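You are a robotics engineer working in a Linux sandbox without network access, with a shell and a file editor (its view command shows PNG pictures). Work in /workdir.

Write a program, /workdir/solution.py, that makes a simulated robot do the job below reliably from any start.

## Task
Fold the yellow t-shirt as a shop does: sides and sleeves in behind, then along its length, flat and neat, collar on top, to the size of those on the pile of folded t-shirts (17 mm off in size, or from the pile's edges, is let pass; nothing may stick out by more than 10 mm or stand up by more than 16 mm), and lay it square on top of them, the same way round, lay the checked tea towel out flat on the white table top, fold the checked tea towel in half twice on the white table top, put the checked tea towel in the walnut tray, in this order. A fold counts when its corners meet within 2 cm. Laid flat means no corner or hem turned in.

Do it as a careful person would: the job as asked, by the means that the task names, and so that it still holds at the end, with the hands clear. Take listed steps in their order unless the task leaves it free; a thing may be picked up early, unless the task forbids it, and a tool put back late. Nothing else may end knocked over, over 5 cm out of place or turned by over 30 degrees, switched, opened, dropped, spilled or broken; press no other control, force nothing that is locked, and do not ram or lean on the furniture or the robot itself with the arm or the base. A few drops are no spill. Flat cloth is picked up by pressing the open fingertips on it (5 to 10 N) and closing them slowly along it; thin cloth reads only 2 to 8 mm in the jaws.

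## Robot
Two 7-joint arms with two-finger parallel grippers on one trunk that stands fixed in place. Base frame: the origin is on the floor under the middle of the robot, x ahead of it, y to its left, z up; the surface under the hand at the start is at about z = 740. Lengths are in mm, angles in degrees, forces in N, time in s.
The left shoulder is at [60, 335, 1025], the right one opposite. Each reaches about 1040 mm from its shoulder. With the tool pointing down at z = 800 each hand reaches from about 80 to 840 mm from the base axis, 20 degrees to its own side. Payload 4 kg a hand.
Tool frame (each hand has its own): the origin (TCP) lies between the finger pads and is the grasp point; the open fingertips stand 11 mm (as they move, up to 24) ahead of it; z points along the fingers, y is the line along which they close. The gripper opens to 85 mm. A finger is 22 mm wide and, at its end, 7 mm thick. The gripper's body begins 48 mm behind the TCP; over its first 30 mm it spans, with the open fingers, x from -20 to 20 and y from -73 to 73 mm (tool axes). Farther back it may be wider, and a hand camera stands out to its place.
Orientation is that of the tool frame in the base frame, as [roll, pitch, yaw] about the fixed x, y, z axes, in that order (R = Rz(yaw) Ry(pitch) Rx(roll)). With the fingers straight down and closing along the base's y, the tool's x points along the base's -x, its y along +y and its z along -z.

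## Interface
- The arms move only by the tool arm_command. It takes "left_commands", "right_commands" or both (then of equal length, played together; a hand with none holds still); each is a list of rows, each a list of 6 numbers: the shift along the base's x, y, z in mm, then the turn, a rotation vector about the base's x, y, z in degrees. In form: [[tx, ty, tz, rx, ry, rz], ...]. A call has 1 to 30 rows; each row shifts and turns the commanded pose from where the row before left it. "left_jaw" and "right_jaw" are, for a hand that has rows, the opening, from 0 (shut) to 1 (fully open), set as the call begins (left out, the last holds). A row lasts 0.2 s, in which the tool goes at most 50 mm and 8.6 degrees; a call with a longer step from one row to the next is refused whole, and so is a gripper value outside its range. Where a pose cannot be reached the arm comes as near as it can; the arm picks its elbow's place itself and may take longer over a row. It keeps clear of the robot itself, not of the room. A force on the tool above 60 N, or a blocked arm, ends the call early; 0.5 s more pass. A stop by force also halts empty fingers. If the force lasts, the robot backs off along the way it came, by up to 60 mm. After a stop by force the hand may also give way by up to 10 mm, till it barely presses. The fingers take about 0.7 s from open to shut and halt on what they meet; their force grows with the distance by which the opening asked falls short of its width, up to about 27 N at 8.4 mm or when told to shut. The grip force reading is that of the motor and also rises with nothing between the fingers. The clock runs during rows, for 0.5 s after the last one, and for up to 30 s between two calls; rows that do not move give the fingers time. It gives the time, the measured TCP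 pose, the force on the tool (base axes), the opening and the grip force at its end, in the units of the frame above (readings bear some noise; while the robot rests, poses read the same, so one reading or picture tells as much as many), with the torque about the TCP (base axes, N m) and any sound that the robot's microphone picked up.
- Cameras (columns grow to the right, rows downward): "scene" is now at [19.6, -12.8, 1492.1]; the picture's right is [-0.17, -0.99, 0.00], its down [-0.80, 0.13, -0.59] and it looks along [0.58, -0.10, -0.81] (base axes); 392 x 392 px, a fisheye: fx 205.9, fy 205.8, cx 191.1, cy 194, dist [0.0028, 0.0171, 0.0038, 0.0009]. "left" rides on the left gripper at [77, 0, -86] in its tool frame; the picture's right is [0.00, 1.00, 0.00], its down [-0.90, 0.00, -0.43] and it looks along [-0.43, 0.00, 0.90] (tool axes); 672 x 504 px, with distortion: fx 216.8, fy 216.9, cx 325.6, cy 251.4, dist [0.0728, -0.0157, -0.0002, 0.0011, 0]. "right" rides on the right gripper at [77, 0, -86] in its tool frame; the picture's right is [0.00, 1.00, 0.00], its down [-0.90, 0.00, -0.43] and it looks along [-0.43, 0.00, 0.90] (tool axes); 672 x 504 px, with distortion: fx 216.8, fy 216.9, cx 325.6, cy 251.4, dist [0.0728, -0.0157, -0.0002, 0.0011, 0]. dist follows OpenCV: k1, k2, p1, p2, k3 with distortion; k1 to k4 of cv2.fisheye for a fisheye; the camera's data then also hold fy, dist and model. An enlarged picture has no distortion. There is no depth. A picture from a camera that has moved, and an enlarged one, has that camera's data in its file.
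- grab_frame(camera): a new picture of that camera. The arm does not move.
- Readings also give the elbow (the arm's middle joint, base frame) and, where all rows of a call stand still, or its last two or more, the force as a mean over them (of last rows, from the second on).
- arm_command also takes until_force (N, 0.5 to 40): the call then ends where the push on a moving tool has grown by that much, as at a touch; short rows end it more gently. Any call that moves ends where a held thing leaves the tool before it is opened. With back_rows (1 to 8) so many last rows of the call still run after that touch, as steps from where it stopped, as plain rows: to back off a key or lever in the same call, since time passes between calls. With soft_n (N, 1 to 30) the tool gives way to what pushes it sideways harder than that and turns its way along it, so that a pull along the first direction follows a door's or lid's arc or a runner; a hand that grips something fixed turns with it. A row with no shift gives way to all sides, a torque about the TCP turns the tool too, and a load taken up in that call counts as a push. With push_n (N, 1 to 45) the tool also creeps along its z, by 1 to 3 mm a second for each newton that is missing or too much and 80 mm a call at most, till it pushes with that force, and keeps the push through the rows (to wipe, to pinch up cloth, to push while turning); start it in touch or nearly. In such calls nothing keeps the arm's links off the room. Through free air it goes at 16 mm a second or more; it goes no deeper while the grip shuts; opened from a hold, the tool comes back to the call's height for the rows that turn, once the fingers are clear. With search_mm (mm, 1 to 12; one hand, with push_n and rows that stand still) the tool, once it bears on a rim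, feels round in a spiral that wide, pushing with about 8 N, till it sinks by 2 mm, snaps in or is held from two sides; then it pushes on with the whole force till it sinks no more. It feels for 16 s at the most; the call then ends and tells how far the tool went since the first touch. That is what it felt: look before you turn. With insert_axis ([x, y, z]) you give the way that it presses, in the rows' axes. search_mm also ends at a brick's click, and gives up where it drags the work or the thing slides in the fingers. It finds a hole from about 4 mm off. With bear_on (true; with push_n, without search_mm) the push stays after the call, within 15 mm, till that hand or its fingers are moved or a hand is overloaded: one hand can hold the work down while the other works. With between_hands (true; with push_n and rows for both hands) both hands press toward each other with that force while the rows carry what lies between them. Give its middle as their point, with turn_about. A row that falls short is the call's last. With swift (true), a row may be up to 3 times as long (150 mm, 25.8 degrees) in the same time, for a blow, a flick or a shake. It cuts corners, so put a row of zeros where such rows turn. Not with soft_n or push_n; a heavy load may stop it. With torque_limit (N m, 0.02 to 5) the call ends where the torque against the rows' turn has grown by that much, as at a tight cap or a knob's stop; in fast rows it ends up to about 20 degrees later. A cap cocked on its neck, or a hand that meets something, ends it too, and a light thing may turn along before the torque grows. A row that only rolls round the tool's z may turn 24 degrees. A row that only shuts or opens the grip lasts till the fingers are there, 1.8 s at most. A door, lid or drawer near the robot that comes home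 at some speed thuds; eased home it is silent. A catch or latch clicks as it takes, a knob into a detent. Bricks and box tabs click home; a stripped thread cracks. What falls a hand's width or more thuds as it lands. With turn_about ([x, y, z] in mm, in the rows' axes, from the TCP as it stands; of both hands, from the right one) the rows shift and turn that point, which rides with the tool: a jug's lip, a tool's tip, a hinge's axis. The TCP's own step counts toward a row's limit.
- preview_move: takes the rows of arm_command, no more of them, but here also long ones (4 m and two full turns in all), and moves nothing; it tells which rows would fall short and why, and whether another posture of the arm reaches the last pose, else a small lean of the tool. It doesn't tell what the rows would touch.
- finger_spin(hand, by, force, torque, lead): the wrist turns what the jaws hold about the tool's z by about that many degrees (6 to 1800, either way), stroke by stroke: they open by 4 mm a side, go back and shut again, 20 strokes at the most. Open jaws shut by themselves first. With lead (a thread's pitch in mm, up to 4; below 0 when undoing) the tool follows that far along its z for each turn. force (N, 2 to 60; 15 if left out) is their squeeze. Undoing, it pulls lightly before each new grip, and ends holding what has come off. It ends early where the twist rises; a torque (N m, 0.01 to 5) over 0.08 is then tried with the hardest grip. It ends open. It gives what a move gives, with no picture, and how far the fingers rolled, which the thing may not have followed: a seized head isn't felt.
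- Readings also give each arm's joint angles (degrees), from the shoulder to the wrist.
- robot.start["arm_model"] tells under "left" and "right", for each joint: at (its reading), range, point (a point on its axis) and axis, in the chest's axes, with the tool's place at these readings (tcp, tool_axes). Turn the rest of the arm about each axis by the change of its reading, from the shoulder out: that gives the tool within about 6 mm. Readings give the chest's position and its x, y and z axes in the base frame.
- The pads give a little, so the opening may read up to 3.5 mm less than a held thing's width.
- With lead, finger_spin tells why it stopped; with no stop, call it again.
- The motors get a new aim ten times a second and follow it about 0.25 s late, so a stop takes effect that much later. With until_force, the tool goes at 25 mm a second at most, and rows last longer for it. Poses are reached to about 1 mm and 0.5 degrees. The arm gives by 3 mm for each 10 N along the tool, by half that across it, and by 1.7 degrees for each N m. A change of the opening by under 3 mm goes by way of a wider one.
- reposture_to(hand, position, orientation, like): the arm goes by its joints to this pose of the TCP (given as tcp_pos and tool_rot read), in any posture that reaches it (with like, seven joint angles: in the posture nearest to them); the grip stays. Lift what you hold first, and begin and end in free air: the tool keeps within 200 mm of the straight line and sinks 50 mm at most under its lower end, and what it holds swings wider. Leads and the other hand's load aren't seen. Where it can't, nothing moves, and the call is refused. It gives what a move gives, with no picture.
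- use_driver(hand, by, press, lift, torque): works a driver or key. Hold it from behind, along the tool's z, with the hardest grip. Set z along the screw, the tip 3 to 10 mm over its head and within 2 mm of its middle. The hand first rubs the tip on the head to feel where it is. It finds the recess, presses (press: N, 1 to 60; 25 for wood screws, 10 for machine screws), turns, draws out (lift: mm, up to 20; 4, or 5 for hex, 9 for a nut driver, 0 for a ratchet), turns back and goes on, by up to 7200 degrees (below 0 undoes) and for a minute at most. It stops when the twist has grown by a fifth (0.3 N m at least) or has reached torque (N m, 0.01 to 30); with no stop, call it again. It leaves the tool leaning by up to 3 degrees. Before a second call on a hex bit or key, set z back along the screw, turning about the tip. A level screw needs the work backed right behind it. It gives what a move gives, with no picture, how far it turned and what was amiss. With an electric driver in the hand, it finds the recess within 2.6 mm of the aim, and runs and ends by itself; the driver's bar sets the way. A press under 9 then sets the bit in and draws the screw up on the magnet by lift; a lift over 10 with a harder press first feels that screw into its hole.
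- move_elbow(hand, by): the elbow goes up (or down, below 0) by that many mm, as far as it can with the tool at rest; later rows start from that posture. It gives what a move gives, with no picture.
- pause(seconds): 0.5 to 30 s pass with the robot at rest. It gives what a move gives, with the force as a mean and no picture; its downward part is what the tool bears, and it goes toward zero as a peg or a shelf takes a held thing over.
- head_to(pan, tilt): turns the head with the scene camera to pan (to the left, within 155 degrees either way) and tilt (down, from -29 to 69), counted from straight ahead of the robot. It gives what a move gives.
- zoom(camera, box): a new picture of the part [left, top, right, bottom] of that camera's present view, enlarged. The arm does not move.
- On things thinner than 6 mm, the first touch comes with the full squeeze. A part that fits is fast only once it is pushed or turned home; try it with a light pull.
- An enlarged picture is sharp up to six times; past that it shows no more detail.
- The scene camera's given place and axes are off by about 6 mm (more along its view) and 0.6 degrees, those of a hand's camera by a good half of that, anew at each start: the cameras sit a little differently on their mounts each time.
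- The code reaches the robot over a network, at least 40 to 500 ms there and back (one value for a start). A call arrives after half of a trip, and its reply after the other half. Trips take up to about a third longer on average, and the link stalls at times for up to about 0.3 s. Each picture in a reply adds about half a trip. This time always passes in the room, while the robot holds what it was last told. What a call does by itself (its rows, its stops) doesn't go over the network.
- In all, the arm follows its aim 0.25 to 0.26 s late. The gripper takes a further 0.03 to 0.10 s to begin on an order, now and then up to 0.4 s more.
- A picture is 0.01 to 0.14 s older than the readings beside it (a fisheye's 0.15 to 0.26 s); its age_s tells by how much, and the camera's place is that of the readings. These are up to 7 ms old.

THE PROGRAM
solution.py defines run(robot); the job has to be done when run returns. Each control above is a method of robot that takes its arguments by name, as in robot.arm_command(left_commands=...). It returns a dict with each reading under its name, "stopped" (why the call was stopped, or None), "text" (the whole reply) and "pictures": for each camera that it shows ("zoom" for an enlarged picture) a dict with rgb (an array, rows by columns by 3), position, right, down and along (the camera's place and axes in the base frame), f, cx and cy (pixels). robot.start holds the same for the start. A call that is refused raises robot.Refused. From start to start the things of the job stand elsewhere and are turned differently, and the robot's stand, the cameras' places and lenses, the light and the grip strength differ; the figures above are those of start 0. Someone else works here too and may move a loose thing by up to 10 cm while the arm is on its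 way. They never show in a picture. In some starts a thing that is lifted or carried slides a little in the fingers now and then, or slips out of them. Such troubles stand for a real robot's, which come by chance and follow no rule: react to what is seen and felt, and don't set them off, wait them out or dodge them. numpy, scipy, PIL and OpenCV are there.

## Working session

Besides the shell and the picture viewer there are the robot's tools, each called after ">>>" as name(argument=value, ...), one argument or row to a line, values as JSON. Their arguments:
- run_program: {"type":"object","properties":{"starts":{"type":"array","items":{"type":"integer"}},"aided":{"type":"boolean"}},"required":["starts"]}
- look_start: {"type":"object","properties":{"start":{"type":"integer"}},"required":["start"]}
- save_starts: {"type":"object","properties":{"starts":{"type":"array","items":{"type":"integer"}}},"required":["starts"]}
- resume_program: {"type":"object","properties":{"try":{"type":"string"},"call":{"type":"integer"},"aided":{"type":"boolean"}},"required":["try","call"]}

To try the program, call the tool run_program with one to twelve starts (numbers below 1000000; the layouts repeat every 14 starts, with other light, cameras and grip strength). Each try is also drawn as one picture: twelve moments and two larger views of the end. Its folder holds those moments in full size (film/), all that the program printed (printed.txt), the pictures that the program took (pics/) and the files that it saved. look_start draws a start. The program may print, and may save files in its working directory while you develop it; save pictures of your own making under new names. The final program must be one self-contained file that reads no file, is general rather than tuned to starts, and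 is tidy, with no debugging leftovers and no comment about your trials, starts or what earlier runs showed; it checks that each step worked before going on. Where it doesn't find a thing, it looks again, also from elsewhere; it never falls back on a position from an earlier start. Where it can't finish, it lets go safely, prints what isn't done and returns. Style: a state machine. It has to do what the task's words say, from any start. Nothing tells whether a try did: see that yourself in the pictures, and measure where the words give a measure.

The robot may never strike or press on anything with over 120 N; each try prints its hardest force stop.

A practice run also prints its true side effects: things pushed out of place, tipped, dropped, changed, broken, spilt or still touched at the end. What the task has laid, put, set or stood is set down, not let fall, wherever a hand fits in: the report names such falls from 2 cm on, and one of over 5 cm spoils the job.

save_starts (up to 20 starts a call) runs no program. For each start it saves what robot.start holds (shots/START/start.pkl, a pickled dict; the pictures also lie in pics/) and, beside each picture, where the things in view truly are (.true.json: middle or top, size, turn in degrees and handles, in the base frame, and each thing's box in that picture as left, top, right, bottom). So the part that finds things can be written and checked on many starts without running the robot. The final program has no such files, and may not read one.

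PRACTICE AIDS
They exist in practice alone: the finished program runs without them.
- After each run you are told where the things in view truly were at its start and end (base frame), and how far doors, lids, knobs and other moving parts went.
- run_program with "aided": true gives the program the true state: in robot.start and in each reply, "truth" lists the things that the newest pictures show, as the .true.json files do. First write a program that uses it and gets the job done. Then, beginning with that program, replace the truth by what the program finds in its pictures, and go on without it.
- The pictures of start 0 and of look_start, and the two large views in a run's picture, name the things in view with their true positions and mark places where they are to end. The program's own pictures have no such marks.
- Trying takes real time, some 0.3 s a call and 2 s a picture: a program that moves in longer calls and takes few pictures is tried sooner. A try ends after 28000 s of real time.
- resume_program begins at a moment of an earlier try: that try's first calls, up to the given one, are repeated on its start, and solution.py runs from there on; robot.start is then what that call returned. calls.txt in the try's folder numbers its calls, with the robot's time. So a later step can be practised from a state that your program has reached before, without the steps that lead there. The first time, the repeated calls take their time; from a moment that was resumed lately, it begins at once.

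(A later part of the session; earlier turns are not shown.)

```bash
cd /workdir && cat src/a_geometry.py src/b_motion.py
```

```text
"""Fold a crumpled t-shirt onto its pile; spread a tea towel, fold it and put it in a tray."""
import contextlib
import functools
import itertools
from collections import Counter

import cv2
import numpy as np
from scipy import ndimage, optimize
from scipy.spatial import cKDTree
from scipy.spatial.transform import Rotation

HANDS = ("left", "right")
SIDE = {"left": 1.0, "right": -1.0}
TABLE_DEPTH = 690.0
CHECK = 21.0
TOWEL_SIZE = np.array([436.0, 294.0])
TRAY_HEIGHT, TRAY_FLOOR = 30.0, 6.0


class Setback(Exception):
    """A step did not work; the state machine lets go, looks again and retries."""


class OutOfReach(Setback):
    """A move was not begun, because the hands cannot make it."""


# ---------------------------------------------------------------- plane geometry

def norm(v):
    return np.linalg.norm(v, axis=-1)


def unit(v):
    v = np.asarray(v, float)
    return v / (norm(v)[..., None] + 1e-9)


def ray(degrees):
    a = np.radians(degrees)
    return np.stack([np.cos(a), np.sin(a)], axis=-1)


def heading(v):
    v = np.asarray(v, float)
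    return np.degrees(np.arctan2(v[..., 1], v[..., 0]))


def wrap(degrees, period=360.0):
    return (degrees + period / 2) % period - period / 2


def left_of(v):
    return np.stack([-v[..., 1], v[..., 0]], axis=-1)


class Frame:
    """A place and a heading on the table."""

    def __init__(self, origin, angle):
        self.origin = np.array(origin[:2], float)
        self.angle = float(angle)
        self.axes = np.array([ray(self.angle), ray(self.angle + 90)])

    def world(self, points):
        return self.origin + np.asarray(points, float) @ self.axes

    def local(self, points):
        return (np.asarray(points, float) - self.origin) @ self.axes.T

    def moved(self, along, aside=0.0, turn=0.0):
        return Frame(self.world([along, aside]), self.angle + turn)

    def toward(self, other, part):
        return Frame(self.origin + part * (other.origin - self.origin),
                     self.angle + part * wrap(other.angle - self.angle))


class Box(Frame):
    """A rectangle on the table; size[0] runs along its heading."""

    def __init__(self, origin, angle, size):
        super().__init__(origin, angle)
        self.size = np.array(size, float)

    def corners(self, margin=0.0):
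        signs = np.array([[1, 1], [-1, 1], [-1, -1], [1, -1]])
        return self.world(signs * (self.size / 2 + margin))

    def beyond(self, points):
        """How far points lie outside the rectangle (negative inside)."""
        return (np.abs(self.local(points)) - self.size / 2).max(axis=-1)


def steered(start, goal, count=8):
    """Frames from one to another, each of which moves along its heading, forward or backward."""
    pull = norm(goal.origin - start.origin) / 3 * np.sign(start.local(goal.origin)[0])
    a, b, c, d = start.origin, start.world([pull, 0]), goal.world([-pull, 0]), goal.origin
    t = np.linspace(0, 1, count + 1)[:, None]
    places = (1 - t) ** 3 * a + 3 * t * (1 - t) * ((1 - t) * b + t * c) + t ** 3 * d
    ways = (1 - t) ** 2 * (b - a) + 2 * t * (1 - t) * (c - b) + t ** 2 * (d - c)
    return [Frame(place, start.angle + wrap(heading(way * pull) - start.angle)) for place, way in zip(places, ways)]


def resample(polygon, step):
    """Evenly spaced points round a closed polygon."""
    loop = np.vstack([polygon, polygon[:1]])
    arc = np.r_[0, np.cumsum(norm(np.diff(loop, axis=0)))]
    at = np.linspace(0, arc[-1], max(8, round(arc[-1] / step)), endpoint=False)
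    return np.c_[np.interp(at, arc, loop[:, 0]), np.interp(at, arc, loop[:, 1])]


# ---------------------------------------------------------------- arms
# A hand pose is [x, y, height, yaw, lean_x, lean_y]: the middle of the shut fingertips,
# their lowest point's height over the table, the heading of the camera's side, and the
# angle by which the fingers lean from straight down toward x and y.

SHOULDER = {hand: np.array([60.0, 335.0 * SIDE[hand], 1025.0]) for hand in HANDS}
UPPER_ARM, FOREARM, WRIST_TO_TIP, TCP_TO_TIP = 421.0, 314.0, 334.0, 24.0
MIN_STRETCH, MAX_STRETCH, MAX_WRIST_BEND = 300.0, 712.0, 108.0
MAX_LEAN, MAX_LEAN_BACK = 50.0, 35.0
FULL_OPENING = 85.0
ROW_MM, ROW_DEG = 49.0, 8.4
SETTLE = 3
EMPTY_JAWS, ONE_LAYER, TWO_LAYERS, FIRM_GRIP = 0.9, 0.6, 1.75, 14.0
ARM_GAP = 14.0
HAND_SPHERES = np.array([[0, 0, -15, 22], [0, 35, -75, 35], [0, -35, -75, 35], [0, 0, -140, 45], [0, 0, -200, 48],
                         [0, 0, -265, 50], [80, 0, -115, 32], [60, 0, -190, 45], [-40, 0, -105, 28]])
SPHERE_RADII = np.r_[HAND_SPHERES[:, 3], [58] * 7]


def pose(xy, height, yaw, lean=(0.0, 0.0)):
    return np.array([xy[0], xy[1], height, yaw, lean[0], lean[1]], float)


def raised(p, by):
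    return p + [0, 0, by, 0, 0, 0]


def pointing(lean):
    """Direction of the fingers for a lean."""
    a = np.radians(norm(lean))[..., None]
    return np.concatenate([unit(lean) * np.sin(a), -np.cos(a)], axis=-1)


def lean_rotation(lean):
    return Rotation.from_rotvec([lean[1], -lean[0], 0], degrees=True)


def tool_rotation(p):
    return lean_rotation(p[4:]) * Rotation.from_euler("xyz", [180, 0, p[3]], degrees=True)


def finger_dip(axes, opening=0.0):
    """How far the lowest corner of a finger lies under the middle of the shut tips."""
    return 11 * abs(axes[2, 0]) + (opening / 2 + 7) * abs(axes[2, 1])


def finger_retreat(opening):
    """How far the fingertips draw back as the jaws open."""
    return max(0.0, 56.5 - np.sqrt(57.15 ** 2 - (opening / 2 - 5) ** 2))


class Arms:
    """Moves the fingertips of both hands along paths of hand poses."""

    def __init__(self, robot):
        self.robot = robot
        self.reading = robot.start
        self.table_z = 740.0
        self.at = {hand: np.zeros(6) for hand in HANDS}
        self.jaws = dict.fromkeys(HANDS, FULL_OPENING)
        self.sync()

    # -- readings

    def call(self, name, **arguments):
        try:
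            reply = getattr(self.robot, name)(**arguments)
        except self.robot.Refused as refusal:
            raise Setback(f"{name} was refused: {refusal}") from refusal
        if "left_tcp_pos" in reply:
            self.reading = reply
        return reply

    def measured(self, hand):
        """Middle of the shut fingertips and the tool's rotation, as read."""
        turn = Rotation.from_euler("xyz", self.reading[hand + "_tool_rot"], degrees=True)
        return self.reading[hand + "_tcp_pos"] + turn.apply([0, 0, TCP_TO_TIP]), turn

    def sync(self, hands=HANDS):
        for hand in hands:
            tip, turn = self.measured(hand)
            axes = turn.as_matrix()
            lean = unit(axes[:2, 2]) * np.degrees(np.arccos(np.clip(-axes[2, 2], -1, 1)))
            yaw = heading((lean_rotation(lean).inv() * turn).apply([1, 0, 0]))
            roll = -SIDE[hand] * self.reading[hand + "_joint angles"][6]
            near = heading(tip - SHOULDER[hand]) + roll
            height = tip[2] - finger_dip(axes) - self.table_z
            self.at[hand] = pose(tip, height, near + wrap(yaw - near), lean)

    def width(self, hand):
        return self.reading[hand + "_gripper_width"]

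    def force(self, hand):
        return np.array(self.reading.get(hand + "_mean force", self.reading[hand + "_contact_force"]))

    def holds(self, hand):
        return EMPTY_JAWS < self.width(hand) and self.jaws[hand] == 0

    # -- a rough model of the arm, elbow up

    def posture(self, hand, p, lean):
        """Elbow, wrist and whether the arm reaches, for one or many leans."""
        fingers = pointing(lean)
        wrist = p[:3] + [0, 0, self.table_z] - WRIST_TO_TIP * fingers
        span = norm(wrist - SHOULDER[hand])[..., None]
        out = (wrist - SHOULDER[hand]) / span
        up = unit([0, 0, 1] - out * out[..., 2:])
        along = np.minimum((span ** 2 + UPPER_ARM ** 2 - FOREARM ** 2) / (2 * span), UPPER_ARM)
        elbow = SHOULDER[hand] + out * along + up * np.sqrt(UPPER_ARM ** 2 - along ** 2)
        bend = (unit(wrist - elbow) * fingers).sum(axis=-1)
        sideways = abs((left_of(unit(out[..., :2])) * fingers[..., :2]).sum(axis=-1))
        fits = (span[..., 0] <= MAX_STRETCH) & (norm((span * out)[..., :2]) >= MIN_STRETCH - 70 * sideways)
        return elbow, wrist, fits & (bend >= np.cos(np.radians(MAX_WRIST_BEND)))

    def within_reach(self, hand, p):
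        """The pose, leaning to or from the shoulder as much as the reach needs."""
        extra = np.arange(-70, 95, 0.5)
        leans = p[4:] + extra[:, None] * unit(p[:2] - SHOULDER[hand][:2])
        reaches = self.posture(hand, p, leans)[2]
        return np.r_[p[:4], leans[np.where(reaches, abs(extra), 200 + abs(extra - 60)).argmin()]]

    def spheres(self, hand, p):
        """Centres of the spheres that enclose a hand and its forearm."""
        elbow, wrist, _ = self.posture(hand, p, p[4:])
        on_tool = tool_rotation(p).apply(HAND_SPHERES[:, :3]) + p[:3] + [0, 0, self.table_z]
        return np.vstack([on_tool, np.linspace(wrist, elbow, len(SPHERE_RADII) - len(on_tool))])

    # -- moving

    def tcp(self, p):
        turn = tool_rotation(p)
        axes = turn.as_matrix()
        return p[:3] + [0, 0, self.table_z + finger_dip(axes)] - TCP_TO_TIP * axes[:, 2], turn

    def row(self, a, b):
        (from_place, from_turn), (to_place, to_turn) = self.tcp(a), self.tcp(b)
        return np.r_[to_place - from_place, (to_turn * from_turn.inv()).as_rotvec(degrees=True)]

    def rows(self, path, hands, scale=1.0):
        """Rows for a path: a list of {hand: pose, "step": mm a row}. Also its last poses."""
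        rows = {hand: [] for hand in hands}
        aim = {hand: self.at[hand] for hand in hands}
        now = dict(aim)
        for way in path:
            goal = {hand: way.get(hand, aim[hand]) for hand in hands}
            travel = max(norm(goal[hand][:3] - aim[hand][:3]) for hand in hands)
            count = max(1, int(np.ceil(travel / way.get("step", ROW_MM * scale))))
            for _ in range(6):
                poses = {hand: [now[hand]] + [self.within_reach(hand, p) for p in
                                              np.linspace(aim[hand], goal[hand], count + 1)[1:]]
                         for hand in hands}
                steps = np.array([[self.row(a, b) for a, b in itertools.pairwise(poses[hand])]
                                  for hand in hands])
                load = np.maximum(norm(steps[..., :3]) / ROW_MM, norm(steps[..., 3:]) / ROW_DEG)
                load = load.max(axis=0) / scale
                if np.median(load) <= 1:
                    break
                count = int(np.ceil(count * np.median(load) * 1.02))
            for hand, of_hand in zip(hands, steps):
                for step, parts in zip(of_hand, np.maximum(1, np.ceil(load)).astype(int)):
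                    rows[hand] += [(step / parts).tolist()] * parts
            aim, now = goal, {hand: poses[hand][-1] for hand in hands}
        return rows, now

    def move(self, *path, jaws=None, rest=0, **options):
        """Follow a path, then rest for some rows. jaws: {hand: opening in mm}, set first."""
        jaws = jaws or {}
        self.jaws.update(jaws)
        hands = [hand for hand in HANDS if hand in jaws or any(hand in way for way in path)]
        rows, end = self.rows(path, hands, 2.9 if options.get("swift") else 1.0)
        rows = {hand: rows[hand] + [[0.0] * 6] * rest for hand in hands}
        openings = {hand + "_jaw": float(np.clip(w / FULL_OPENING, 0, 1)) for hand, w in jaws.items()}
        for first in range(0, len(rows[hands[0]]), 30):
            commands = {hand + "_commands": rows[hand][first:first + 30] for hand in hands}
            reply = self.call("arm_command", **commands, **openings, **options)
            openings = {}
            fell_short = "out of reach" in reply["text"]
            if reply["stopped"] or fell_short:
                self.sync(hands)
                if "until_force" in options and not fell_short:
                    return reply
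                if path and "left the tool" in reply["text"] and all(self.jaws[hand] for hand in hands):
                    return self.move(path[-1], rest=1, **options)
                raise Setback(reply["stopped"] or "a hand fell short of its path")
        self.at.update(end)
        if "push_n" in options:
            self.sync(hands)
        return self.reading

    def can_follow(self, plan):
        path = [{hand: raised(track[0], 110) for hand, track in plan.items()}, *as_path(plan)]
        for scale in (4, 8, 16):
            rows, _ = self.rows(path, list(plan), scale)
            if max(map(len, rows.values())) <= 30:
                break
        reply = self.call("preview_move", **{hand + "_commands": rows[hand][:30] for hand in plan})
        return "fall short" not in reply["text"]

    def rest_pose(self, hand):
        return pose([380, 520 * SIDE[hand]], 260, 0)

    def reset_posture(self, hand):
        """Go by the joints to the resting pose, with the wrist in the middle of its range."""
        place, turn = self.tcp(self.rest_pose(hand))
        self.call("reposture_to", hand=hand, position=place.tolist(),
                  orientation=turn.as_euler("xyz", degrees=True).tolist(),
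                  like=[-30, 12, 0, 102, 0, 66, 30])
        self.sync([hand])

    def withdraw(self, hands=HANDS):
        """Take the hands up and out of the head camera's view."""
        away = [hand for hand in hands if norm(self.at[hand] - self.rest_pose(hand)) > 25]
        if away:
            self.move({hand: raised(self.at[hand], max(0, 130 - self.at[hand][2])) for hand in away},
                      {hand: self.rest_pose(hand) for hand in away}, rest=1)
            self.sync(away)
        for hand in away:
            elbow = self.posture(hand, self.at[hand], self.at[hand][4:])[0]
            joints = self.reading[hand + "_joint angles"]
            if norm(elbow - self.reading[hand + "_elbow"]) > 70 or abs(joints[2]) > 60 or joints[5] < 0:
                self.reset_posture(hand)

    def feel_height(self, spot, above):
        """Height of what lies at a spot, felt with the shut fingertips."""
        (hand, track), = self.choose([[pose(spot, above, 0)]], 90).items()
        self.hover({hand: track[0]}, 0, 40)
        self.move({hand: track[0]}, rest=1)
        self.move({hand: raised(track[0], -above), "step": 3}, until_force=3)
        height = self.at[hand][2]
        self.move({hand: raised(track[0], 40)})
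        return height

    # -- choosing hands and wrist angles

    def variants(self, hand, track, slack):
        """(cost, track, spheres) for the ways a hand can pinch at track[0] and follow the rest."""
        found = []
        tilts = np.arange(-MAX_LEAN_BACK, MAX_LEAN + 1)
        for twist, half_turns in itertools.product({0, slack / 2, -slack / 2, slack, -slack}, range(-3, 4)):
            turned = np.array(track) + [0, 0, 0, twist + 180 * half_turns, 0, 0]
            roll = np.abs(turned[:, 3] - heading(turned[:, :2] - SHOULDER[hand][:2])).max()
            camera = ray(turned[:, 3])
            possible = tilts[self.posture(hand, turned[0], tilts[:, None] * camera[0])[2]]
            for extra in (0, 12, -12, 25, -25) if roll <= 160 and len(possible) else ():
                forward = (turned[:, 4:] * camera).sum(axis=1)
                wanted = np.clip(forward + extra, -MAX_LEAN_BACK, MAX_LEAN)
                tilted = turned.copy()
                tilted[:, 4:] += (wanted - forward)[:, None] * camera
                tilted[0, 4:] = possible[np.abs(possible - wanted[0]).argmin()] * camera[0]
                forced = [norm(self.within_reach(hand, tilted[i]) - turned[i]) for i in (0, -1)]
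                cost = 0.5 * abs(twist) + forced[0] + 0.7 * forced[1] + 0.05 * roll + max(0, roll - 125)
                found.append((cost + 0.1 * abs(extra), tilted))
        return [(cost, track, np.array([self.spheres(hand, self.within_reach(hand, p)) for p in track]))
                for cost, track in sorted(found, key=lambda variant: variant[0])[:30]]

    def plans(self, tracks, slack=20.0, orders=None):
        """(cost, {hand: track}) for one or two equally long tracks, cheapest first."""
        found = []
        for order in orders or itertools.permutations(HANDS, len(tracks)):
            options = [self.variants(hand, track, slack) for hand, track in zip(order, tracks)]
            for choice in itertools.product(*options):
                costs, chosen, spheres = zip(*choice)
                gap = forearm_gap = np.inf
                if len(choice) == 2:
                    apart = norm(spheres[0][:, :, None] - spheres[1][:, None]).min(axis=0)
                    gaps = apart - SPHERE_RADII[:, None] - SPHERE_RADII
                    gap, forearm_gap = gaps.min(), min(gaps[-5:].min(), gaps[:, -5:].min())
                if gap >= ARM_GAP and forearm_gap >= 2 * ARM_GAP:
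                    cramped = 0.5 * max(0, 50 - gap) + 2 * max(0, 45 - forearm_gap)
                    found.append((sum(costs) + cramped, dict(zip(order, chosen))))
        return sorted(found, key=lambda plan: plan[0])

    def first_workable(self, plans):
        """A cheap one of the (cost, plan) that the robot says it can follow; the hands swap roles in turn."""
        by_roles = {}
        for _, plan in sorted(plans, key=lambda plan: plan[0]):
            by_roles.setdefault(tuple(plan), []).append(plan)
        for rank, ranked in itertools.product((0, 1, 3, 7, 15, 30, 60, 100), by_roles.values()):
            if rank < len(ranked) and self.can_follow(ranked[rank]):
                return ranked[rank]
        raise OutOfReach("no way to reach that")

    def choose(self, tracks, slack=20.0):
        return self.first_workable(self.plans(tracks, slack))

    # -- cloth

    def hover(self, poses, opening, height=110.0):
        self.move({hand: raised(p, height) for hand, p in poses.items()}, jaws=dict.fromkeys(poses, opening), rest=1)
        self.sync(poses)

    def bear(self, hands, press, **options):
        """Let fingertips that nearly touch sink till they press."""
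        for _ in range(4):
            self.move({hand: self.at[hand] for hand in hands}, rest=2, push_n=press, **options)
            if min(self.force(hand)[2] for hand in hands) > 0.4 * press:
                break

    def pinch(self, poses, opening=36.0, press=7.0):
        """Press the open fingertips on the cloth and shut them along it; an empty hand tries wider."""
        for wider in (0, 8, 16):
            drop = finger_retreat(opening + wider)
            self.move({hand: raised(p, 14 - drop) for hand, p in poses.items()},
                      {hand: raised(p, 2 - drop) for hand, p in poses.items()})
            self.bear(poses, press)
            self.shut(poses, press)
            poses = {hand: p for hand, p in poses.items() if not self.holds(hand)}
            if not poses:
                return
            self.move({hand: raised(p, 16) for hand, p in poses.items()},
                      jaws=dict.fromkeys(poses, opening + wider + 8), rest=1)
        self.check_hold(poses)

    def shut(self, hands, press):
        self.move(jaws=dict.fromkeys(hands, 0), rest=1, push_n=press)
        for _ in range(2):
            weak = [hand for hand in hands if self.reading[hand + "_finger_force"] < FIRM_GRIP]
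            for opening in (3.2, 0) if weak else ():
                self.move(jaws=dict.fromkeys(weak, opening), rest=1)

    def slide(self, plan, press):
        """Press the fingertips lightly on what lies under them and shift them as the plan's tracks do."""
        tracks = {hand: self.at[hand] + (track - track[0]) * [1, 1, 0, 1, 0, 0] for hand, track in plan.items()}
        self.move(*as_path(tracks, 0, 1) * 2, *as_path(tracks, 1, step=10), push_n=press)

    def check_hold(self, hands):
        for hand in hands:
            if not self.holds(hand):
                raise Setback(f"the {hand} hand is empty")

    def let_go(self, hands, opening=30.0, away=None, rise=12.0):
        """Open the jaws and draw the fingers out, shifting by away[hand] on the way up."""
        away = away or {}
        axes = {hand: tool_rotation(self.at[hand]).as_matrix() for hand in hands}
        self.move({hand: raised(self.at[hand], finger_dip(axes[hand], opening) - finger_dip(axes[hand]))
                   for hand in hands}, jaws=dict.fromkeys(hands, opening), rest=1)
        out = {hand: self.at[hand] + pose(away.get(hand, (0, 0)), rise, 0) for hand in hands}
        self.move({**out, "step": 20}, {hand: raised(p, 80) for hand, p in out.items()})


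def as_path(plan, first=0, last=None, **extra):
    """The waypoints of a plan as a path."""
    count = len(next(iter(plan.values())))
    return [{**{hand: track[i] for hand, track in plan.items()}, **extra} for i in range(count)[first:last]]
```

```bash
cd /workdir && cat src/f_handling.py
```

```text
# ---------------------------------------------------------------- handling cloth, tray and pile

class Bench:
    """The table, what stands on it, and the handling that shirt and towel share."""

    ZONE_HALF_WIDTH = 255.0
    HOLD_DOWN, SNAG, DRAG = 8.0, 5.0, 3.0

    def __init__(self, arms):
        self.arms = arms
        self.eye = Eye(arms)
        self.table = self.tray = self.pile = self.zone = None
        self.pile_height = 40.0
        self.cloth_borders = {}

    # -- looking

    def calibrate(self):
        sightings = []
        for x in (430, 650, 540):
            spots = {hand: np.array([x, 190 * SIDE[hand]]) for hand in HANDS}
            self.arms.move({hand: pose(spot, 120, heading(spot - self.eye.camera()[:2]))
                            for hand, spot in spots.items()}, jaws=dict.fromkeys(HANDS, 0), rest=3)
            sightings += filter(None, map(self.eye.fingertip, HANDS))
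            if len(sightings) >= 4:
                return self.eye.calibrate(sightings)
        raise Setback("the head camera does not make out the fingertips")

    def close_view(self, border, margin=45.0, tile=330.0):
        return self.eye.top_view(border.min(axis=0) - margin, border.max(axis=0) + margin, tile=tile)

    def overview(self):
        """A top view of the whole table; notes where the cloths lie."""
        self.arms.withdraw()
        if self.table is None:
            view = self.eye.top_view((290, -900), (1100, 900), mm=2, tile=650)
            self.table = find_table(view)
        else:
            view = self.eye.top_view(*self.table.corners(70)[[2, 0]], mm=2, tile=700)
        masks = {"shirt": shirt_mask(view, self.table), "towel": towel_mask(view, self.table)}
        self.cloth_borders = {name: view.outline(mask, 12) for name, mask in masks.items()
                              if view.area(mask) > 4e3}
        return view

    def see_tray(self, overview=None):
        rough = find_tray(overview or self.overview(), self.table)
        self.tray = find_tray(self.close_view(rough.corners(), 60, 480), self.table)
        return self.tray

    def see_pile(self, overview=None):
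        rough = find_pile(overview or self.overview(), self.table, self.pile_height)
        self.pile = find_pile(self.close_view(rough.corners(), 60, 420), self.table, self.pile_height)
        return self.pile

    def look(self, name):
        """(top view, mask) of the shirt or the towel, close up."""
        self.arms.withdraw()
        mask_of = shirt_mask if name == "shirt" else towel_mask
        view = self.eye.top_view(*self.zone.corners(70)[[2, 0]] + [[0, -60], [0, 220]], mm=2, tile=1000)
        mask = mask_of(view, self.table)
        if view.area(mask) < 4e3 or mask[:, :8].any() or mask[:, -8:].any():
            view = self.overview()
            mask = mask_of(view, self.table)
        if view.area(mask) >= 4e3:
            view = self.close_view(view.outline(mask), 40)
            mask = mask_of(view, self.table)
        if view.area(mask) < 4e3:
            raise Setback(f"the {name} is not in view")
        self.cloth_borders[name] = view.outline(mask, 12)
        return view, mask

    def choose_zone(self):
        """The strip of table to work on: before the robot, clear of the pile, with room beside it."""
        pile, table = self.pile.corners(12)[:, 1], self.table
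        ys = np.arange(-300.0, 301.0, 5.0)
        on_pile = np.minimum(ys - pile.min(), pile.max() - ys) + self.ZONE_HALF_WIDTH
        cramped = abs(ys - table.origin[1]) + 425 - table.size[1] / 2
        y = ys[np.argmin(abs(ys - 30) + 20 * np.maximum(0, on_pile) + 3 * np.maximum(0, cramped))]
        self.zone = Box((table.origin[0], y), 0, (table.size[0], 2 * self.ZONE_HALF_WIDTH))

    def spot(self, depth, aside=0.0):
        """A point of the working strip, counted from the middle of its near edge."""
        return self.zone.world([depth - self.zone.size[0] / 2, aside])

    def room(self, points):
        """How near the points come to the pile or the tray, and to which."""
        return min(((thing.beyond(points).min(), thing) for thing in (self.pile, self.tray)), key=lambda near: near[0])

    # -- the tray

    def tray_clearance(self, places, points):
        """Distance from the nearest of the points to the tray at each of these [x, y, heading]."""
        half = self.tray.size / 2 + 4
        along = ray(places[:, 2])[:, None]
        offsets = points - places[:, None, :2]
        return np.maximum(abs((offsets * along).sum(axis=-1)) - half[0],
                          abs((offsets * left_of(along)).sum(axis=-1)) - half[1]).min(axis=1)

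    def tray_room(self, places):
        """Free room round the tray at each of these places."""
        cloths = [border for border in self.cloth_borders.values()
                  if min(thing.beyond(border.mean(axis=0)) for thing in (self.tray, self.pile)) > 0]
        obstacles = np.vstack([resample(self.pile.corners(12), 20), *cloths])
        along = abs(ray(places[:, 2]))
        extent = along * (self.tray.size[0] / 2 + 4) + along[:, ::-1] * (self.tray.size[1] / 2 + 4)
        to_edges = self.table.size / 2 - abs(places[:, :2] - self.table.origin) - extent
        return np.minimum(self.tray_clearance(places, obstacles), to_edges.min(axis=1))

    def tray_places(self, step=20):
        """Places on the table for the tray, as [x, y, heading]."""
        low, high = self.table.corners(-110)[[2, 0]]
        axes = (np.arange(low[0], high[0], step), np.arange(low[1], high[1], step),
                self.tray.angle + np.arange(-90, 91, 15))
        return np.stack(np.meshgrid(*axes), axis=-1).reshape(-1, 3)

    def tray_route(self, goal):
        """The shortest free way to slide the tray to a place, straight or with one bend."""
        start = np.r_[self.tray.origin, self.tray.angle]
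        goal = np.r_[goal[:2], start[2] + wrap(goal[2] - start[2], 180)]
        needed = min(12, *(self.tray_room(np.array([start, goal])) - 3))
        bends = self.tray_places(50)
        bends = np.vstack([(start + goal) / 2, bends[self.tray_room(bends) > needed]])
        lengths = norm(bends - start) + norm(bends - goal)
        for bend in bends[np.argsort(lengths)[:400]]:
            route = np.vstack([np.linspace(start, bend, 13), np.linspace(bend, goal, 13)[1:]])
            if self.tray_room(route).min() > needed:
                return route[::4]
        return None

    def tray_grips(self, route):
        """(cost, plan) for each way that one hand can hold a rim all along the route."""
        found = []
        for hand, rim, flip, tilt in itertools.product(HANDS, range(4), (90, -90), (0, 15, 30, 42)):
            spots = route[:, :2] + (self.tray.size[rim % 2] / 2) * ray(route[:, 2] + 90 * rim)
            yaws = route[:, 2] + 90 * rim + flip
            rolls = yaws - heading(spots - SHOULDER[hand][:2])
            unwind = wrap(rolls.mean()) - rolls.mean()
            track = np.array([pose(spot, TRAY_HEIGHT - 13 - tilt / 10, yaw + unwind, tilt * ray(yaw))
                              for spot, yaw in zip(spots, yaws)])
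            roll = abs(rolls + unwind).max()
            if roll < 150 and all(self.arms.posture(hand, p, p[4:])[2] for p in track):
                found.append((tilt + 0.1 * roll + 8 * (rim % 2 == 0), {hand: track}))
        return sorted(found, key=lambda grip: grip[0])

    def slide_tray(self, goals):
        """Take the tray by its rim and slide it toward the first of the goals that one grip can serve."""
        arms = self.arms
        routes = [route for route in map(self.tray_route, goals) if route is not None]
        for stops, route in itertools.product((7, 5, 3), routes):
            for _, plan in self.tray_grips(route[:stops])[:3]:
                (hand, track), = plan.items()
                if not arms.can_follow(plan):
                    continue
                arms.move({hand: raised(track[0], 110)}, {hand: raised(track[0], 26)}, jaws={hand: 26})
                if arms.move({hand: track[0], "step": 5}, until_force=5)["stopped"]:
                    raise Setback("the fingers do not fit over the tray's rim")
                arms.move(jaws={hand: 0}, rest=1)
                arms.check_hold([hand])
                arms.move(*as_path({hand: raised(track, 2)}, step=35), {hand: track[-1]})
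                arms.move(jaws={hand: 20}, rest=1)
                arms.move({hand: raised(track[-1], 90)})
                return
        raise Setback("no way to move the tray")

    # -- the pile

    def push_pile(self, goal):
        """Slide the pile lengthwise with the edges of two upright fingers, steering it as far as it lets."""
        arms, pile = self.arms, self.pile
        along, aside = pile.local(goal.origin)
        turn = np.clip(wrap(goal.angle - pile.angle), -abs(along) / 5, abs(along) / 5)
        arc = along * np.tan(np.radians(turn / 2))
        frames = steered(pile, pile.moved(along, arc + np.clip(aside - arc, -along ** 2 / 1300, along ** 2 / 1300), turn))

        def at(frame, gap):
            behind = frame.world([-np.sign(along) * (pile.size[0] / 2 + 12 + gap), 0])
            return pose(behind, 5 - finger_retreat(FULL_OPENING), frame.angle)

        plan = arms.choose([[at(pile, 25)] + [at(frame, 0) for frame in frames] + [at(frames[-1], 25)]], 0)
        (hand, track), = plan.items()
        arms.hover({hand: track[0]}, FULL_OPENING, 130)
        arms.move({hand: raised(track[0], 60)})
        if arms.move({hand: track[0], "step": 5}, until_force=6)["stopped"] and arms.at[hand][2] > track[0][2] + 12:
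            raise Setback("the fingers do not get down behind the pile")
        arms.move(*as_path(plan, 1, 2, step=12), *as_path(plan, 2, -1, step=20))
        arms.move({hand: track[-1]})

    # -- cloth

    def take(self, plan, opening):
        """Pinch the cloth at the first poses of a plan."""
        poses = as_path(plan)[0]
        self.arms.hover(poses, opening, 130)
        self.arms.pinch(poses, opening)

    def shift_heap(self, start, goal):
        """Take a heap of cloth by its middle and slide it aside."""
        arms = self.arms
        plan = arms.choose([[pose(start, 6, 0), pose(start, 20, 0), pose(goal, 20, 0), pose(goal, 12, 0)]], 90)
        (hand, track), = plan.items()
        arms.move({hand: raised(track[0], 140)}, {hand: raised(track[0], 30)}, {hand: track[0], "step": 15},
                  jaws={hand: 75})
        arms.move(jaws={hand: 0}, rest=1)
        if not arms.holds(hand):
            self.take({hand: raised(track, -4)}, 50)
        arms.move(*as_path(plan, 1))
        arms.let_go([hand], 70)

    def draw(self, start, goal, lift=25.0):
        """Pinch a point of a cloth and draw it along the table."""
        yaw = heading(goal - start)
        track = [pose(start, 2, yaw), pose(start + 0.25 * (goal - start), lift, yaw),
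                 pose(start + 0.8 * (goal - start), lift, yaw), pose(goal, 5, yaw)]
        plan = self.arms.choose([track], 90)
        self.take(plan, 40)
        self.arms.move(*as_path(plan, 1))
        self.arms.let_go(plan, away=dict.fromkeys(plan, 15 * unit(goal - start)))

    def trail_out(self, grip, length, floor=0.0, depth=230.0):
        """Hang a cloth from one (point, yaw) grip and lay it out long across the working strip."""
        arms = self.arms
        plan = arms.choose([[pose(grip[0], floor + 2, grip[1])]], 60)
        (hand, track), = plan.items()
        self.take(plan, 42)
        yaw = np.clip(track[0][3], -60, 60)

        def at(aside, height, **extra):
            return {hand: pose(self.spot(depth, 25 + SIDE[hand] * aside), height, yaw), **extra}

        arms.move({hand: raised(track[0], 200)}, at(0, length + 70), at(-240, length + 40), rest=4)
        arms.move(at(-160, length - 50, step=35), at(190, 65), at(260, 20, step=30))
        arms.let_go([hand], 45, {hand: np.array([0, 20 * SIDE[hand]])})

    def lift_off(self, cloth, thing, height):
        """Take a cloth well away from the edges of the thing that it lies on, and lay it out beyond that."""
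        inner = cloth.view.points[~cloth.view.grown(~cloth.mask, 16)]
        inner = np.vstack([cloth.centre, inner])
        point = inner[abs(thing.beyond(inner)).argmax()]
        depth = thing.corners()[:, 0].max() - self.spot(0)[0] + 110
        self.trail_out((point, 0), 440, height * (thing.beyond(point) < 40), min(depth, 455))

    def lift_and_lay(self, grips, bed, *, outward=None, turn_over=False, opening=40.0, release=4.0, slack=40.0,
                     wipe=False):
        """Hang a cloth from two (point, yaw) grips, stretch it and lay it down trailing.

        bed(span) gives how far it hangs, and the depth and side of the spot where its middle is to lie.
        It is laid the way that outward, from the cloth to the held edge, then points, which keeps its top
        side up; with turn_over the other way; else away from the robot.
        With wipe, what is laid away from the robot is drawn up over the table's edge, which opens a hem
        that is turned under. Returns where the hands let go.
        """
        arms = self.arms
        plan = self.choose_lift(grips, slack, outward if wipe else None)
        self.take(plan, opening)
        yaws = {hand: plan[hand][1][3] for hand in HANDS}
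        turn = yaws["left"] - plan["left"][0][3]
        away = outward is None or (ray(heading(outward) + turn)[0] > 0) != turn_over
        span = norm(plan["left"][1][:2] - plan["right"][1][:2])
        length, middle, aside = bed(span)

        def pair(depth, height, width, **extra):
            return {**{hand: pose(self.spot(depth, aside + SIDE[hand] * width / 2), height, yaws[hand],
                                  (0, -SIDE[hand] * lean_apart(width))) for hand in HANDS}, **extra}

        depth, high = (200 if away else 400), length + 50
        ease = 8 * unit(arms.at["right"][:2] - arms.at["left"][:2])
        arms.move({hand: arms.at[hand] + pose(SIDE[hand] * ease, 150, 0) for hand in HANDS}, pair(depth, high, span))
        arms.check_hold(HANDS)
        arms.move(pair(depth, high, min(540, span + 300), step=6), until_force=2.8)
        span = norm(arms.at["left"][:2] - arms.at["right"][:2]) - 6
        self.hung(span)
        length, middle, aside = bed(span)
        sense = 1 if away else -1
        end = middle + sense * length / 2
        if wipe and away:
            arms.move(pair(-55, length + 30, span), rest=1)
            begin = [pair(-55, 85, span), pair(70, 65, span, step=36)]
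        else:
            arms.move(pair(end - sense * (length + 90), length + 30, span), rest=3)
            begin = [pair(end - sense * (length - 20), length - 45, span, step=36)]
        arms.move(*begin, pair(end - sense * 70, release + 40, span), pair(end, release, span, step=25))
        ends = np.array([arms.at[hand][:2] for hand in HANDS])
        arms.let_go(HANDS, 28 + 0.7 * release, {hand: np.array([10 * sense, 8 * SIDE[hand]]) for hand in HANDS})
        return ends

    def stroke_out(self, tracks):
        """Skim outward over a cloth from two points, each hand in turn holding it down for the other."""
        arms = self.arms
        plan = arms.choose([np.array(tracks[0])[[0, 1, 0]], np.array(tracks[1])[[0, 0, 1]]], 30)
        starts = as_path(plan)[0]
        arms.move({hand: raised(p, 90) for hand, p in starts.items()})
        for turn, (stroking, holding) in enumerate(itertools.permutations(plan), 1):
            arms.move({hand: raised(p, 28) for hand, p in starts.items()}, jaws={stroking: 0, holding: 8}, rest=SETTLE)
            arms.sync()
            arms.move({**starts, "step": 15})
            arms.bear([holding], self.HOLD_DOWN, bear_on=True)
            arms.move({stroking: plan[stroking][turn], "step": 5}, until_force=self.SNAG)
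            arms.move({hand: raised(arms.at[hand], 40 * turn) for hand in HANDS})

    def tug(self, tracks):
        """Press on two points of a cloth and draw them along the table."""
        arms = self.arms
        plan = arms.choose(tracks, 60)
        arms.move(*({hand: raised(track[0], by) for hand, track in plan.items()} for by in (90, 14, 0)),
                  jaws=dict.fromkeys(HANDS, 0))
        arms.bear(HANDS, 2 * self.DRAG)
        arms.slide(plan, self.DRAG)
        arms.move({hand: raised(arms.at[hand], 90) for hand in HANDS})

    def pat(self, points, yaw, height):
        """Press a folded cloth down to a height at some points."""
        plan = self.arms.choose([[pose(point, height + above, yaw) for point in points for above in (33, 0, 0, 33)]], 0)
        self.arms.hover(as_path(plan)[0], 30, 60)
        self.arms.move(*as_path(plan, step=20))

    def hung(self, span):
        pass

    def choose_lift(self, grips, slack, lead):
        """Plan from two pinches to where the hands are side by side; lead had better point ahead then."""
        span = max(140, norm(grips[0][0] - grips[1][0]) - 15)
        found = []
        for ordered in (grips, grips[::-1]):
            turn = wrap(90 - heading(ordered[0][0] - ordered[1][0]))
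            tracks = [[pose(point, 2, yaw), pose(self.spot(300, SIDE[hand] * span / 2), 200, yaw + turn,
                                                 (0, -SIDE[hand] * lean_apart(span)))]
                      for hand, (point, yaw) in zip(HANDS, ordered)]
            awkward = 0.4 * abs(turn) + (0 if lead is None or ray(heading(lead) + turn)[0] > 0 else 120)
            if abs(turn) < 125:
                found += [(cost + awkward, plan) for cost, plan in self.arms.plans(tracks, slack, [HANDS])]
        return self.arms.first_workable(found)

    def carry(self, ways, span, *, twist=90.0, opening=36.0, stretch=0.0, settle=3):
        """Pinch the cloth at two points and lead both hands, side by side, through the ways.

        A way is (frame, along, height, lean): the hands' middle lies that far along the frame's heading.
        They rest after the first few ways, let go at the last but one and leave by the last.
        """
        arms = self.arms
        yaws = np.unwrap([frame.angle for frame, *_ in ways], period=360) + twist
        tracks = [[pose(frame.world([along, sign * (span + stretch * (i > 0)) / 2]), height, yaws[i],
                        [lean, -sign * lean_apart(span)] @ frame.axes)
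                   for i, (frame, along, height, lean) in enumerate(ways)] for sign in (1, -1)]
        plan = arms.choose(tracks, 10)
        self.take(plan, opening)
        arms.move(*as_path(plan, 1, settle, step=40), rest=2)
        arms.sync()
        arms.check_hold(HANDS)
        self.held()
        arms.move(*as_path(plan, settle, -1, step=30))
        out = {hand: track[-1] - track[-2] for hand, track in plan.items()}
        arms.let_go(HANDS, away={hand: out[hand][:2] for hand in HANDS}, rise=out["left"][2])

    def held(self):
        pass

    def fold_under(self, crease, span, goal, hang, **options):
        """Lift a cloth by a crease till it hangs, and lay it down with the crease leading.

        What lay ahead of the crease, a frame, ends underneath; the crease ends at the goal.
        """
        aloft = crease.moved(-0.3 * hang)
        start = goal.moved(-hang - 30)
        ways = [(crease, 0, 2, 0)] + [(aloft.toward(start, part), 0, hang + 25, 0) for part in (0, 1 / 3, 2 / 3, 1)]
        landing = [(goal, 25 - hang, hang - 35, 0)]
        self.carry(ways + landing + laying(goal, 7, 28), span, settle=len(ways), **options)

    def take_by_sides(self, points, least_width):
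        """Take an end that overhangs the table's edge from the left and the right. Gives the points taken."""
        arms = self.arms
        arms.move(from_sides(points, 110), from_sides(points, 20), jaws=dict.fromkeys(HANDS, 72), rest=SETTLE)
        arms.sync()
        if arms.move(from_sides(points, -15, step=5), until_force=6)["stopped"] and arms.at["left"][2] > -6:
            raise Setback("the fingers do not get past the table's edge")
        arms.move(*(from_sides(points, height) for height in (-15, -15, -4)), jaws=dict.fromkeys(HANDS, 38))
        arms.move(jaws=dict.fromkeys(HANDS, 0), rest=1)
        arms.sync()
        if min(map(arms.width, HANDS)) < least_width:
            self.leave_by_sides(0)
            raise Setback("a layer is missing from the fingers")
        return np.array([arms.at[hand][:2] for hand in HANDS])

    def leave_by_sides(self, rise):
        self.arms.let_go(HANDS, 18, {hand: np.array([0, 35 * SIDE[hand]]) for hand in HANDS}, rise)

    def fold_over(self, starts, ends, least_width):
        """Turn an overhanging end over, so that two of its points (left, right) come to lie at the ends."""
        taken = self.take_by_sides(starts, least_width)
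        way = ends + (taken - starts) * [-1, 1] - taken
        length = way[:, 0].mean()
        # part of the way, height, roll, tilt
        arc = [(12 / length, 18, 15, 53), (0.2, 0.2 * length, 50, 68), (0.5, 0.41 * length, 90, 75),
               (0.8, 0.27 * length, 125, 70), (0.95, 0.11 * length, 160, 55), (1, 8, 180, 45)]
        self.held()
        self.arms.move(*(from_sides(taken + part * way, *rest, step=25) for part, *rest in arc))
        self.leave_by_sides(12)

    def lift_over_rim(self, starts, ends):
        """Hang a folded cloth from its overhanging end and draw it into the tray over the far rim."""
        self.take_by_sides(starts, TWO_LAYERS)
        # shift ahead, height, roll, tilt
        up = [(starts, 10, 18, 15, 53), (starts, 50, 80, 50, 66), (starts, 115, 170, 80, 73), (ends, 205, 170, 80, 73)]
        down = [(ends, 205, 122, 80, 73), (ends, 150, 120, 70, 71), (ends, 108, 100, 50, 64), (ends, 72, 62, 25, 52),
                (ends, 50, 34, 5, 42), (ends, 0, TRAY_FLOOR + 8, 3, 38)]
        for ways in (up, down):
            self.arms.check_hold(HANDS)
            self.held()
            self.arms.move(*(from_sides(points + [shift, 0], *rest, step=25) for points, shift, *rest in ways))
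        self.leave_by_sides(35)

    def set_down(self):
        """Lower what the hands hold onto the table, let go and clear them."""
        arms = self.arms
        arms.sync()
        shut = [hand for hand in HANDS if arms.jaws[hand] == 0]
        high = [hand for hand in shut if arms.holds(hand) and arms.at[hand][2] > 30]
        if high and self.zone:
            with contextlib.suppress(Setback):
                arms.withdraw([hand for hand in HANDS if not arms.holds(hand)])
                middle = np.mean([arms.at[hand][:2] for hand in high], axis=0)
                shift = self.spot(320, 120) - middle
                over = {hand: np.r_[arms.at[hand][:2] + shift, 330, arms.at[hand][3], 0, 0] for hand in high}
                low = {hand: p + pose((-110, 0), 65 - p[2], 0) for hand, p in over.items()}
                arms.move(over, low)
                arms.move({hand: raised(p, -55) for hand, p in low.items()}, until_force=4)
        with contextlib.suppress(Setback):
            if shut:
                arms.move(jaws=dict.fromkeys(shut, 28), rest=2)
            arms.move({hand: raised(arms.at[hand], 100) for hand in HANDS})
        for hand in sorted(HANDS, key=lambda hand: -SIDE[hand] * arms.at[hand][1]):
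            with contextlib.suppress(Setback):
                arms.withdraw([hand])
                continue
            with contextlib.suppress(Setback):
                arms.reset_posture(hand)


def lean_apart(span):
    """How far two hands lean apart to have room side by side."""
    return np.interp(span, [140, 260], [15, 0])


def from_sides(points, height, roll=0, tilt=45, **extra):
    """The way at which the hands point inward at two points (left, right), rolled about the line between them."""
    ahead = np.interp(points[:, 0].mean(), [350, 520], [5, 0])
    return {**{hand: pose(point, height, SIDE[hand] * roll, [ahead, -SIDE[hand] * tilt])
               for hand, point in zip(HANDS, points)}, **extra}


def strokes(starts, ways):
    """Tracks for fingertips that slide broadside from two points."""
    return [[pose(point, 3.2, heading(way) + 90) for point in (start, start + way)]
            for start, way in zip(starts, np.broadcast_to(ways, (2, 2)))]


def laying(goal, release, tilt):
    """The last ways of a carry: tow the held edge to the goal, fingers trailing, and leave ahead."""
    return [(goal, -90, release + 43, -tilt / 2), (goal, -33, release + 20, -tilt), (goal, 0, release, -tilt),
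            (goal, 8 + 0.4 * tilt, release + 22, -tilt)]


def between(points, heading_near):
    """(frame, span) of a line through two points, headed square to it and nearest to the given way."""
    across = heading(points[1] - points[0]) + 90
    return Frame(np.mean(points, axis=0), heading_near + wrap(across - heading_near, 180)), norm(points[1] - points[0])
```

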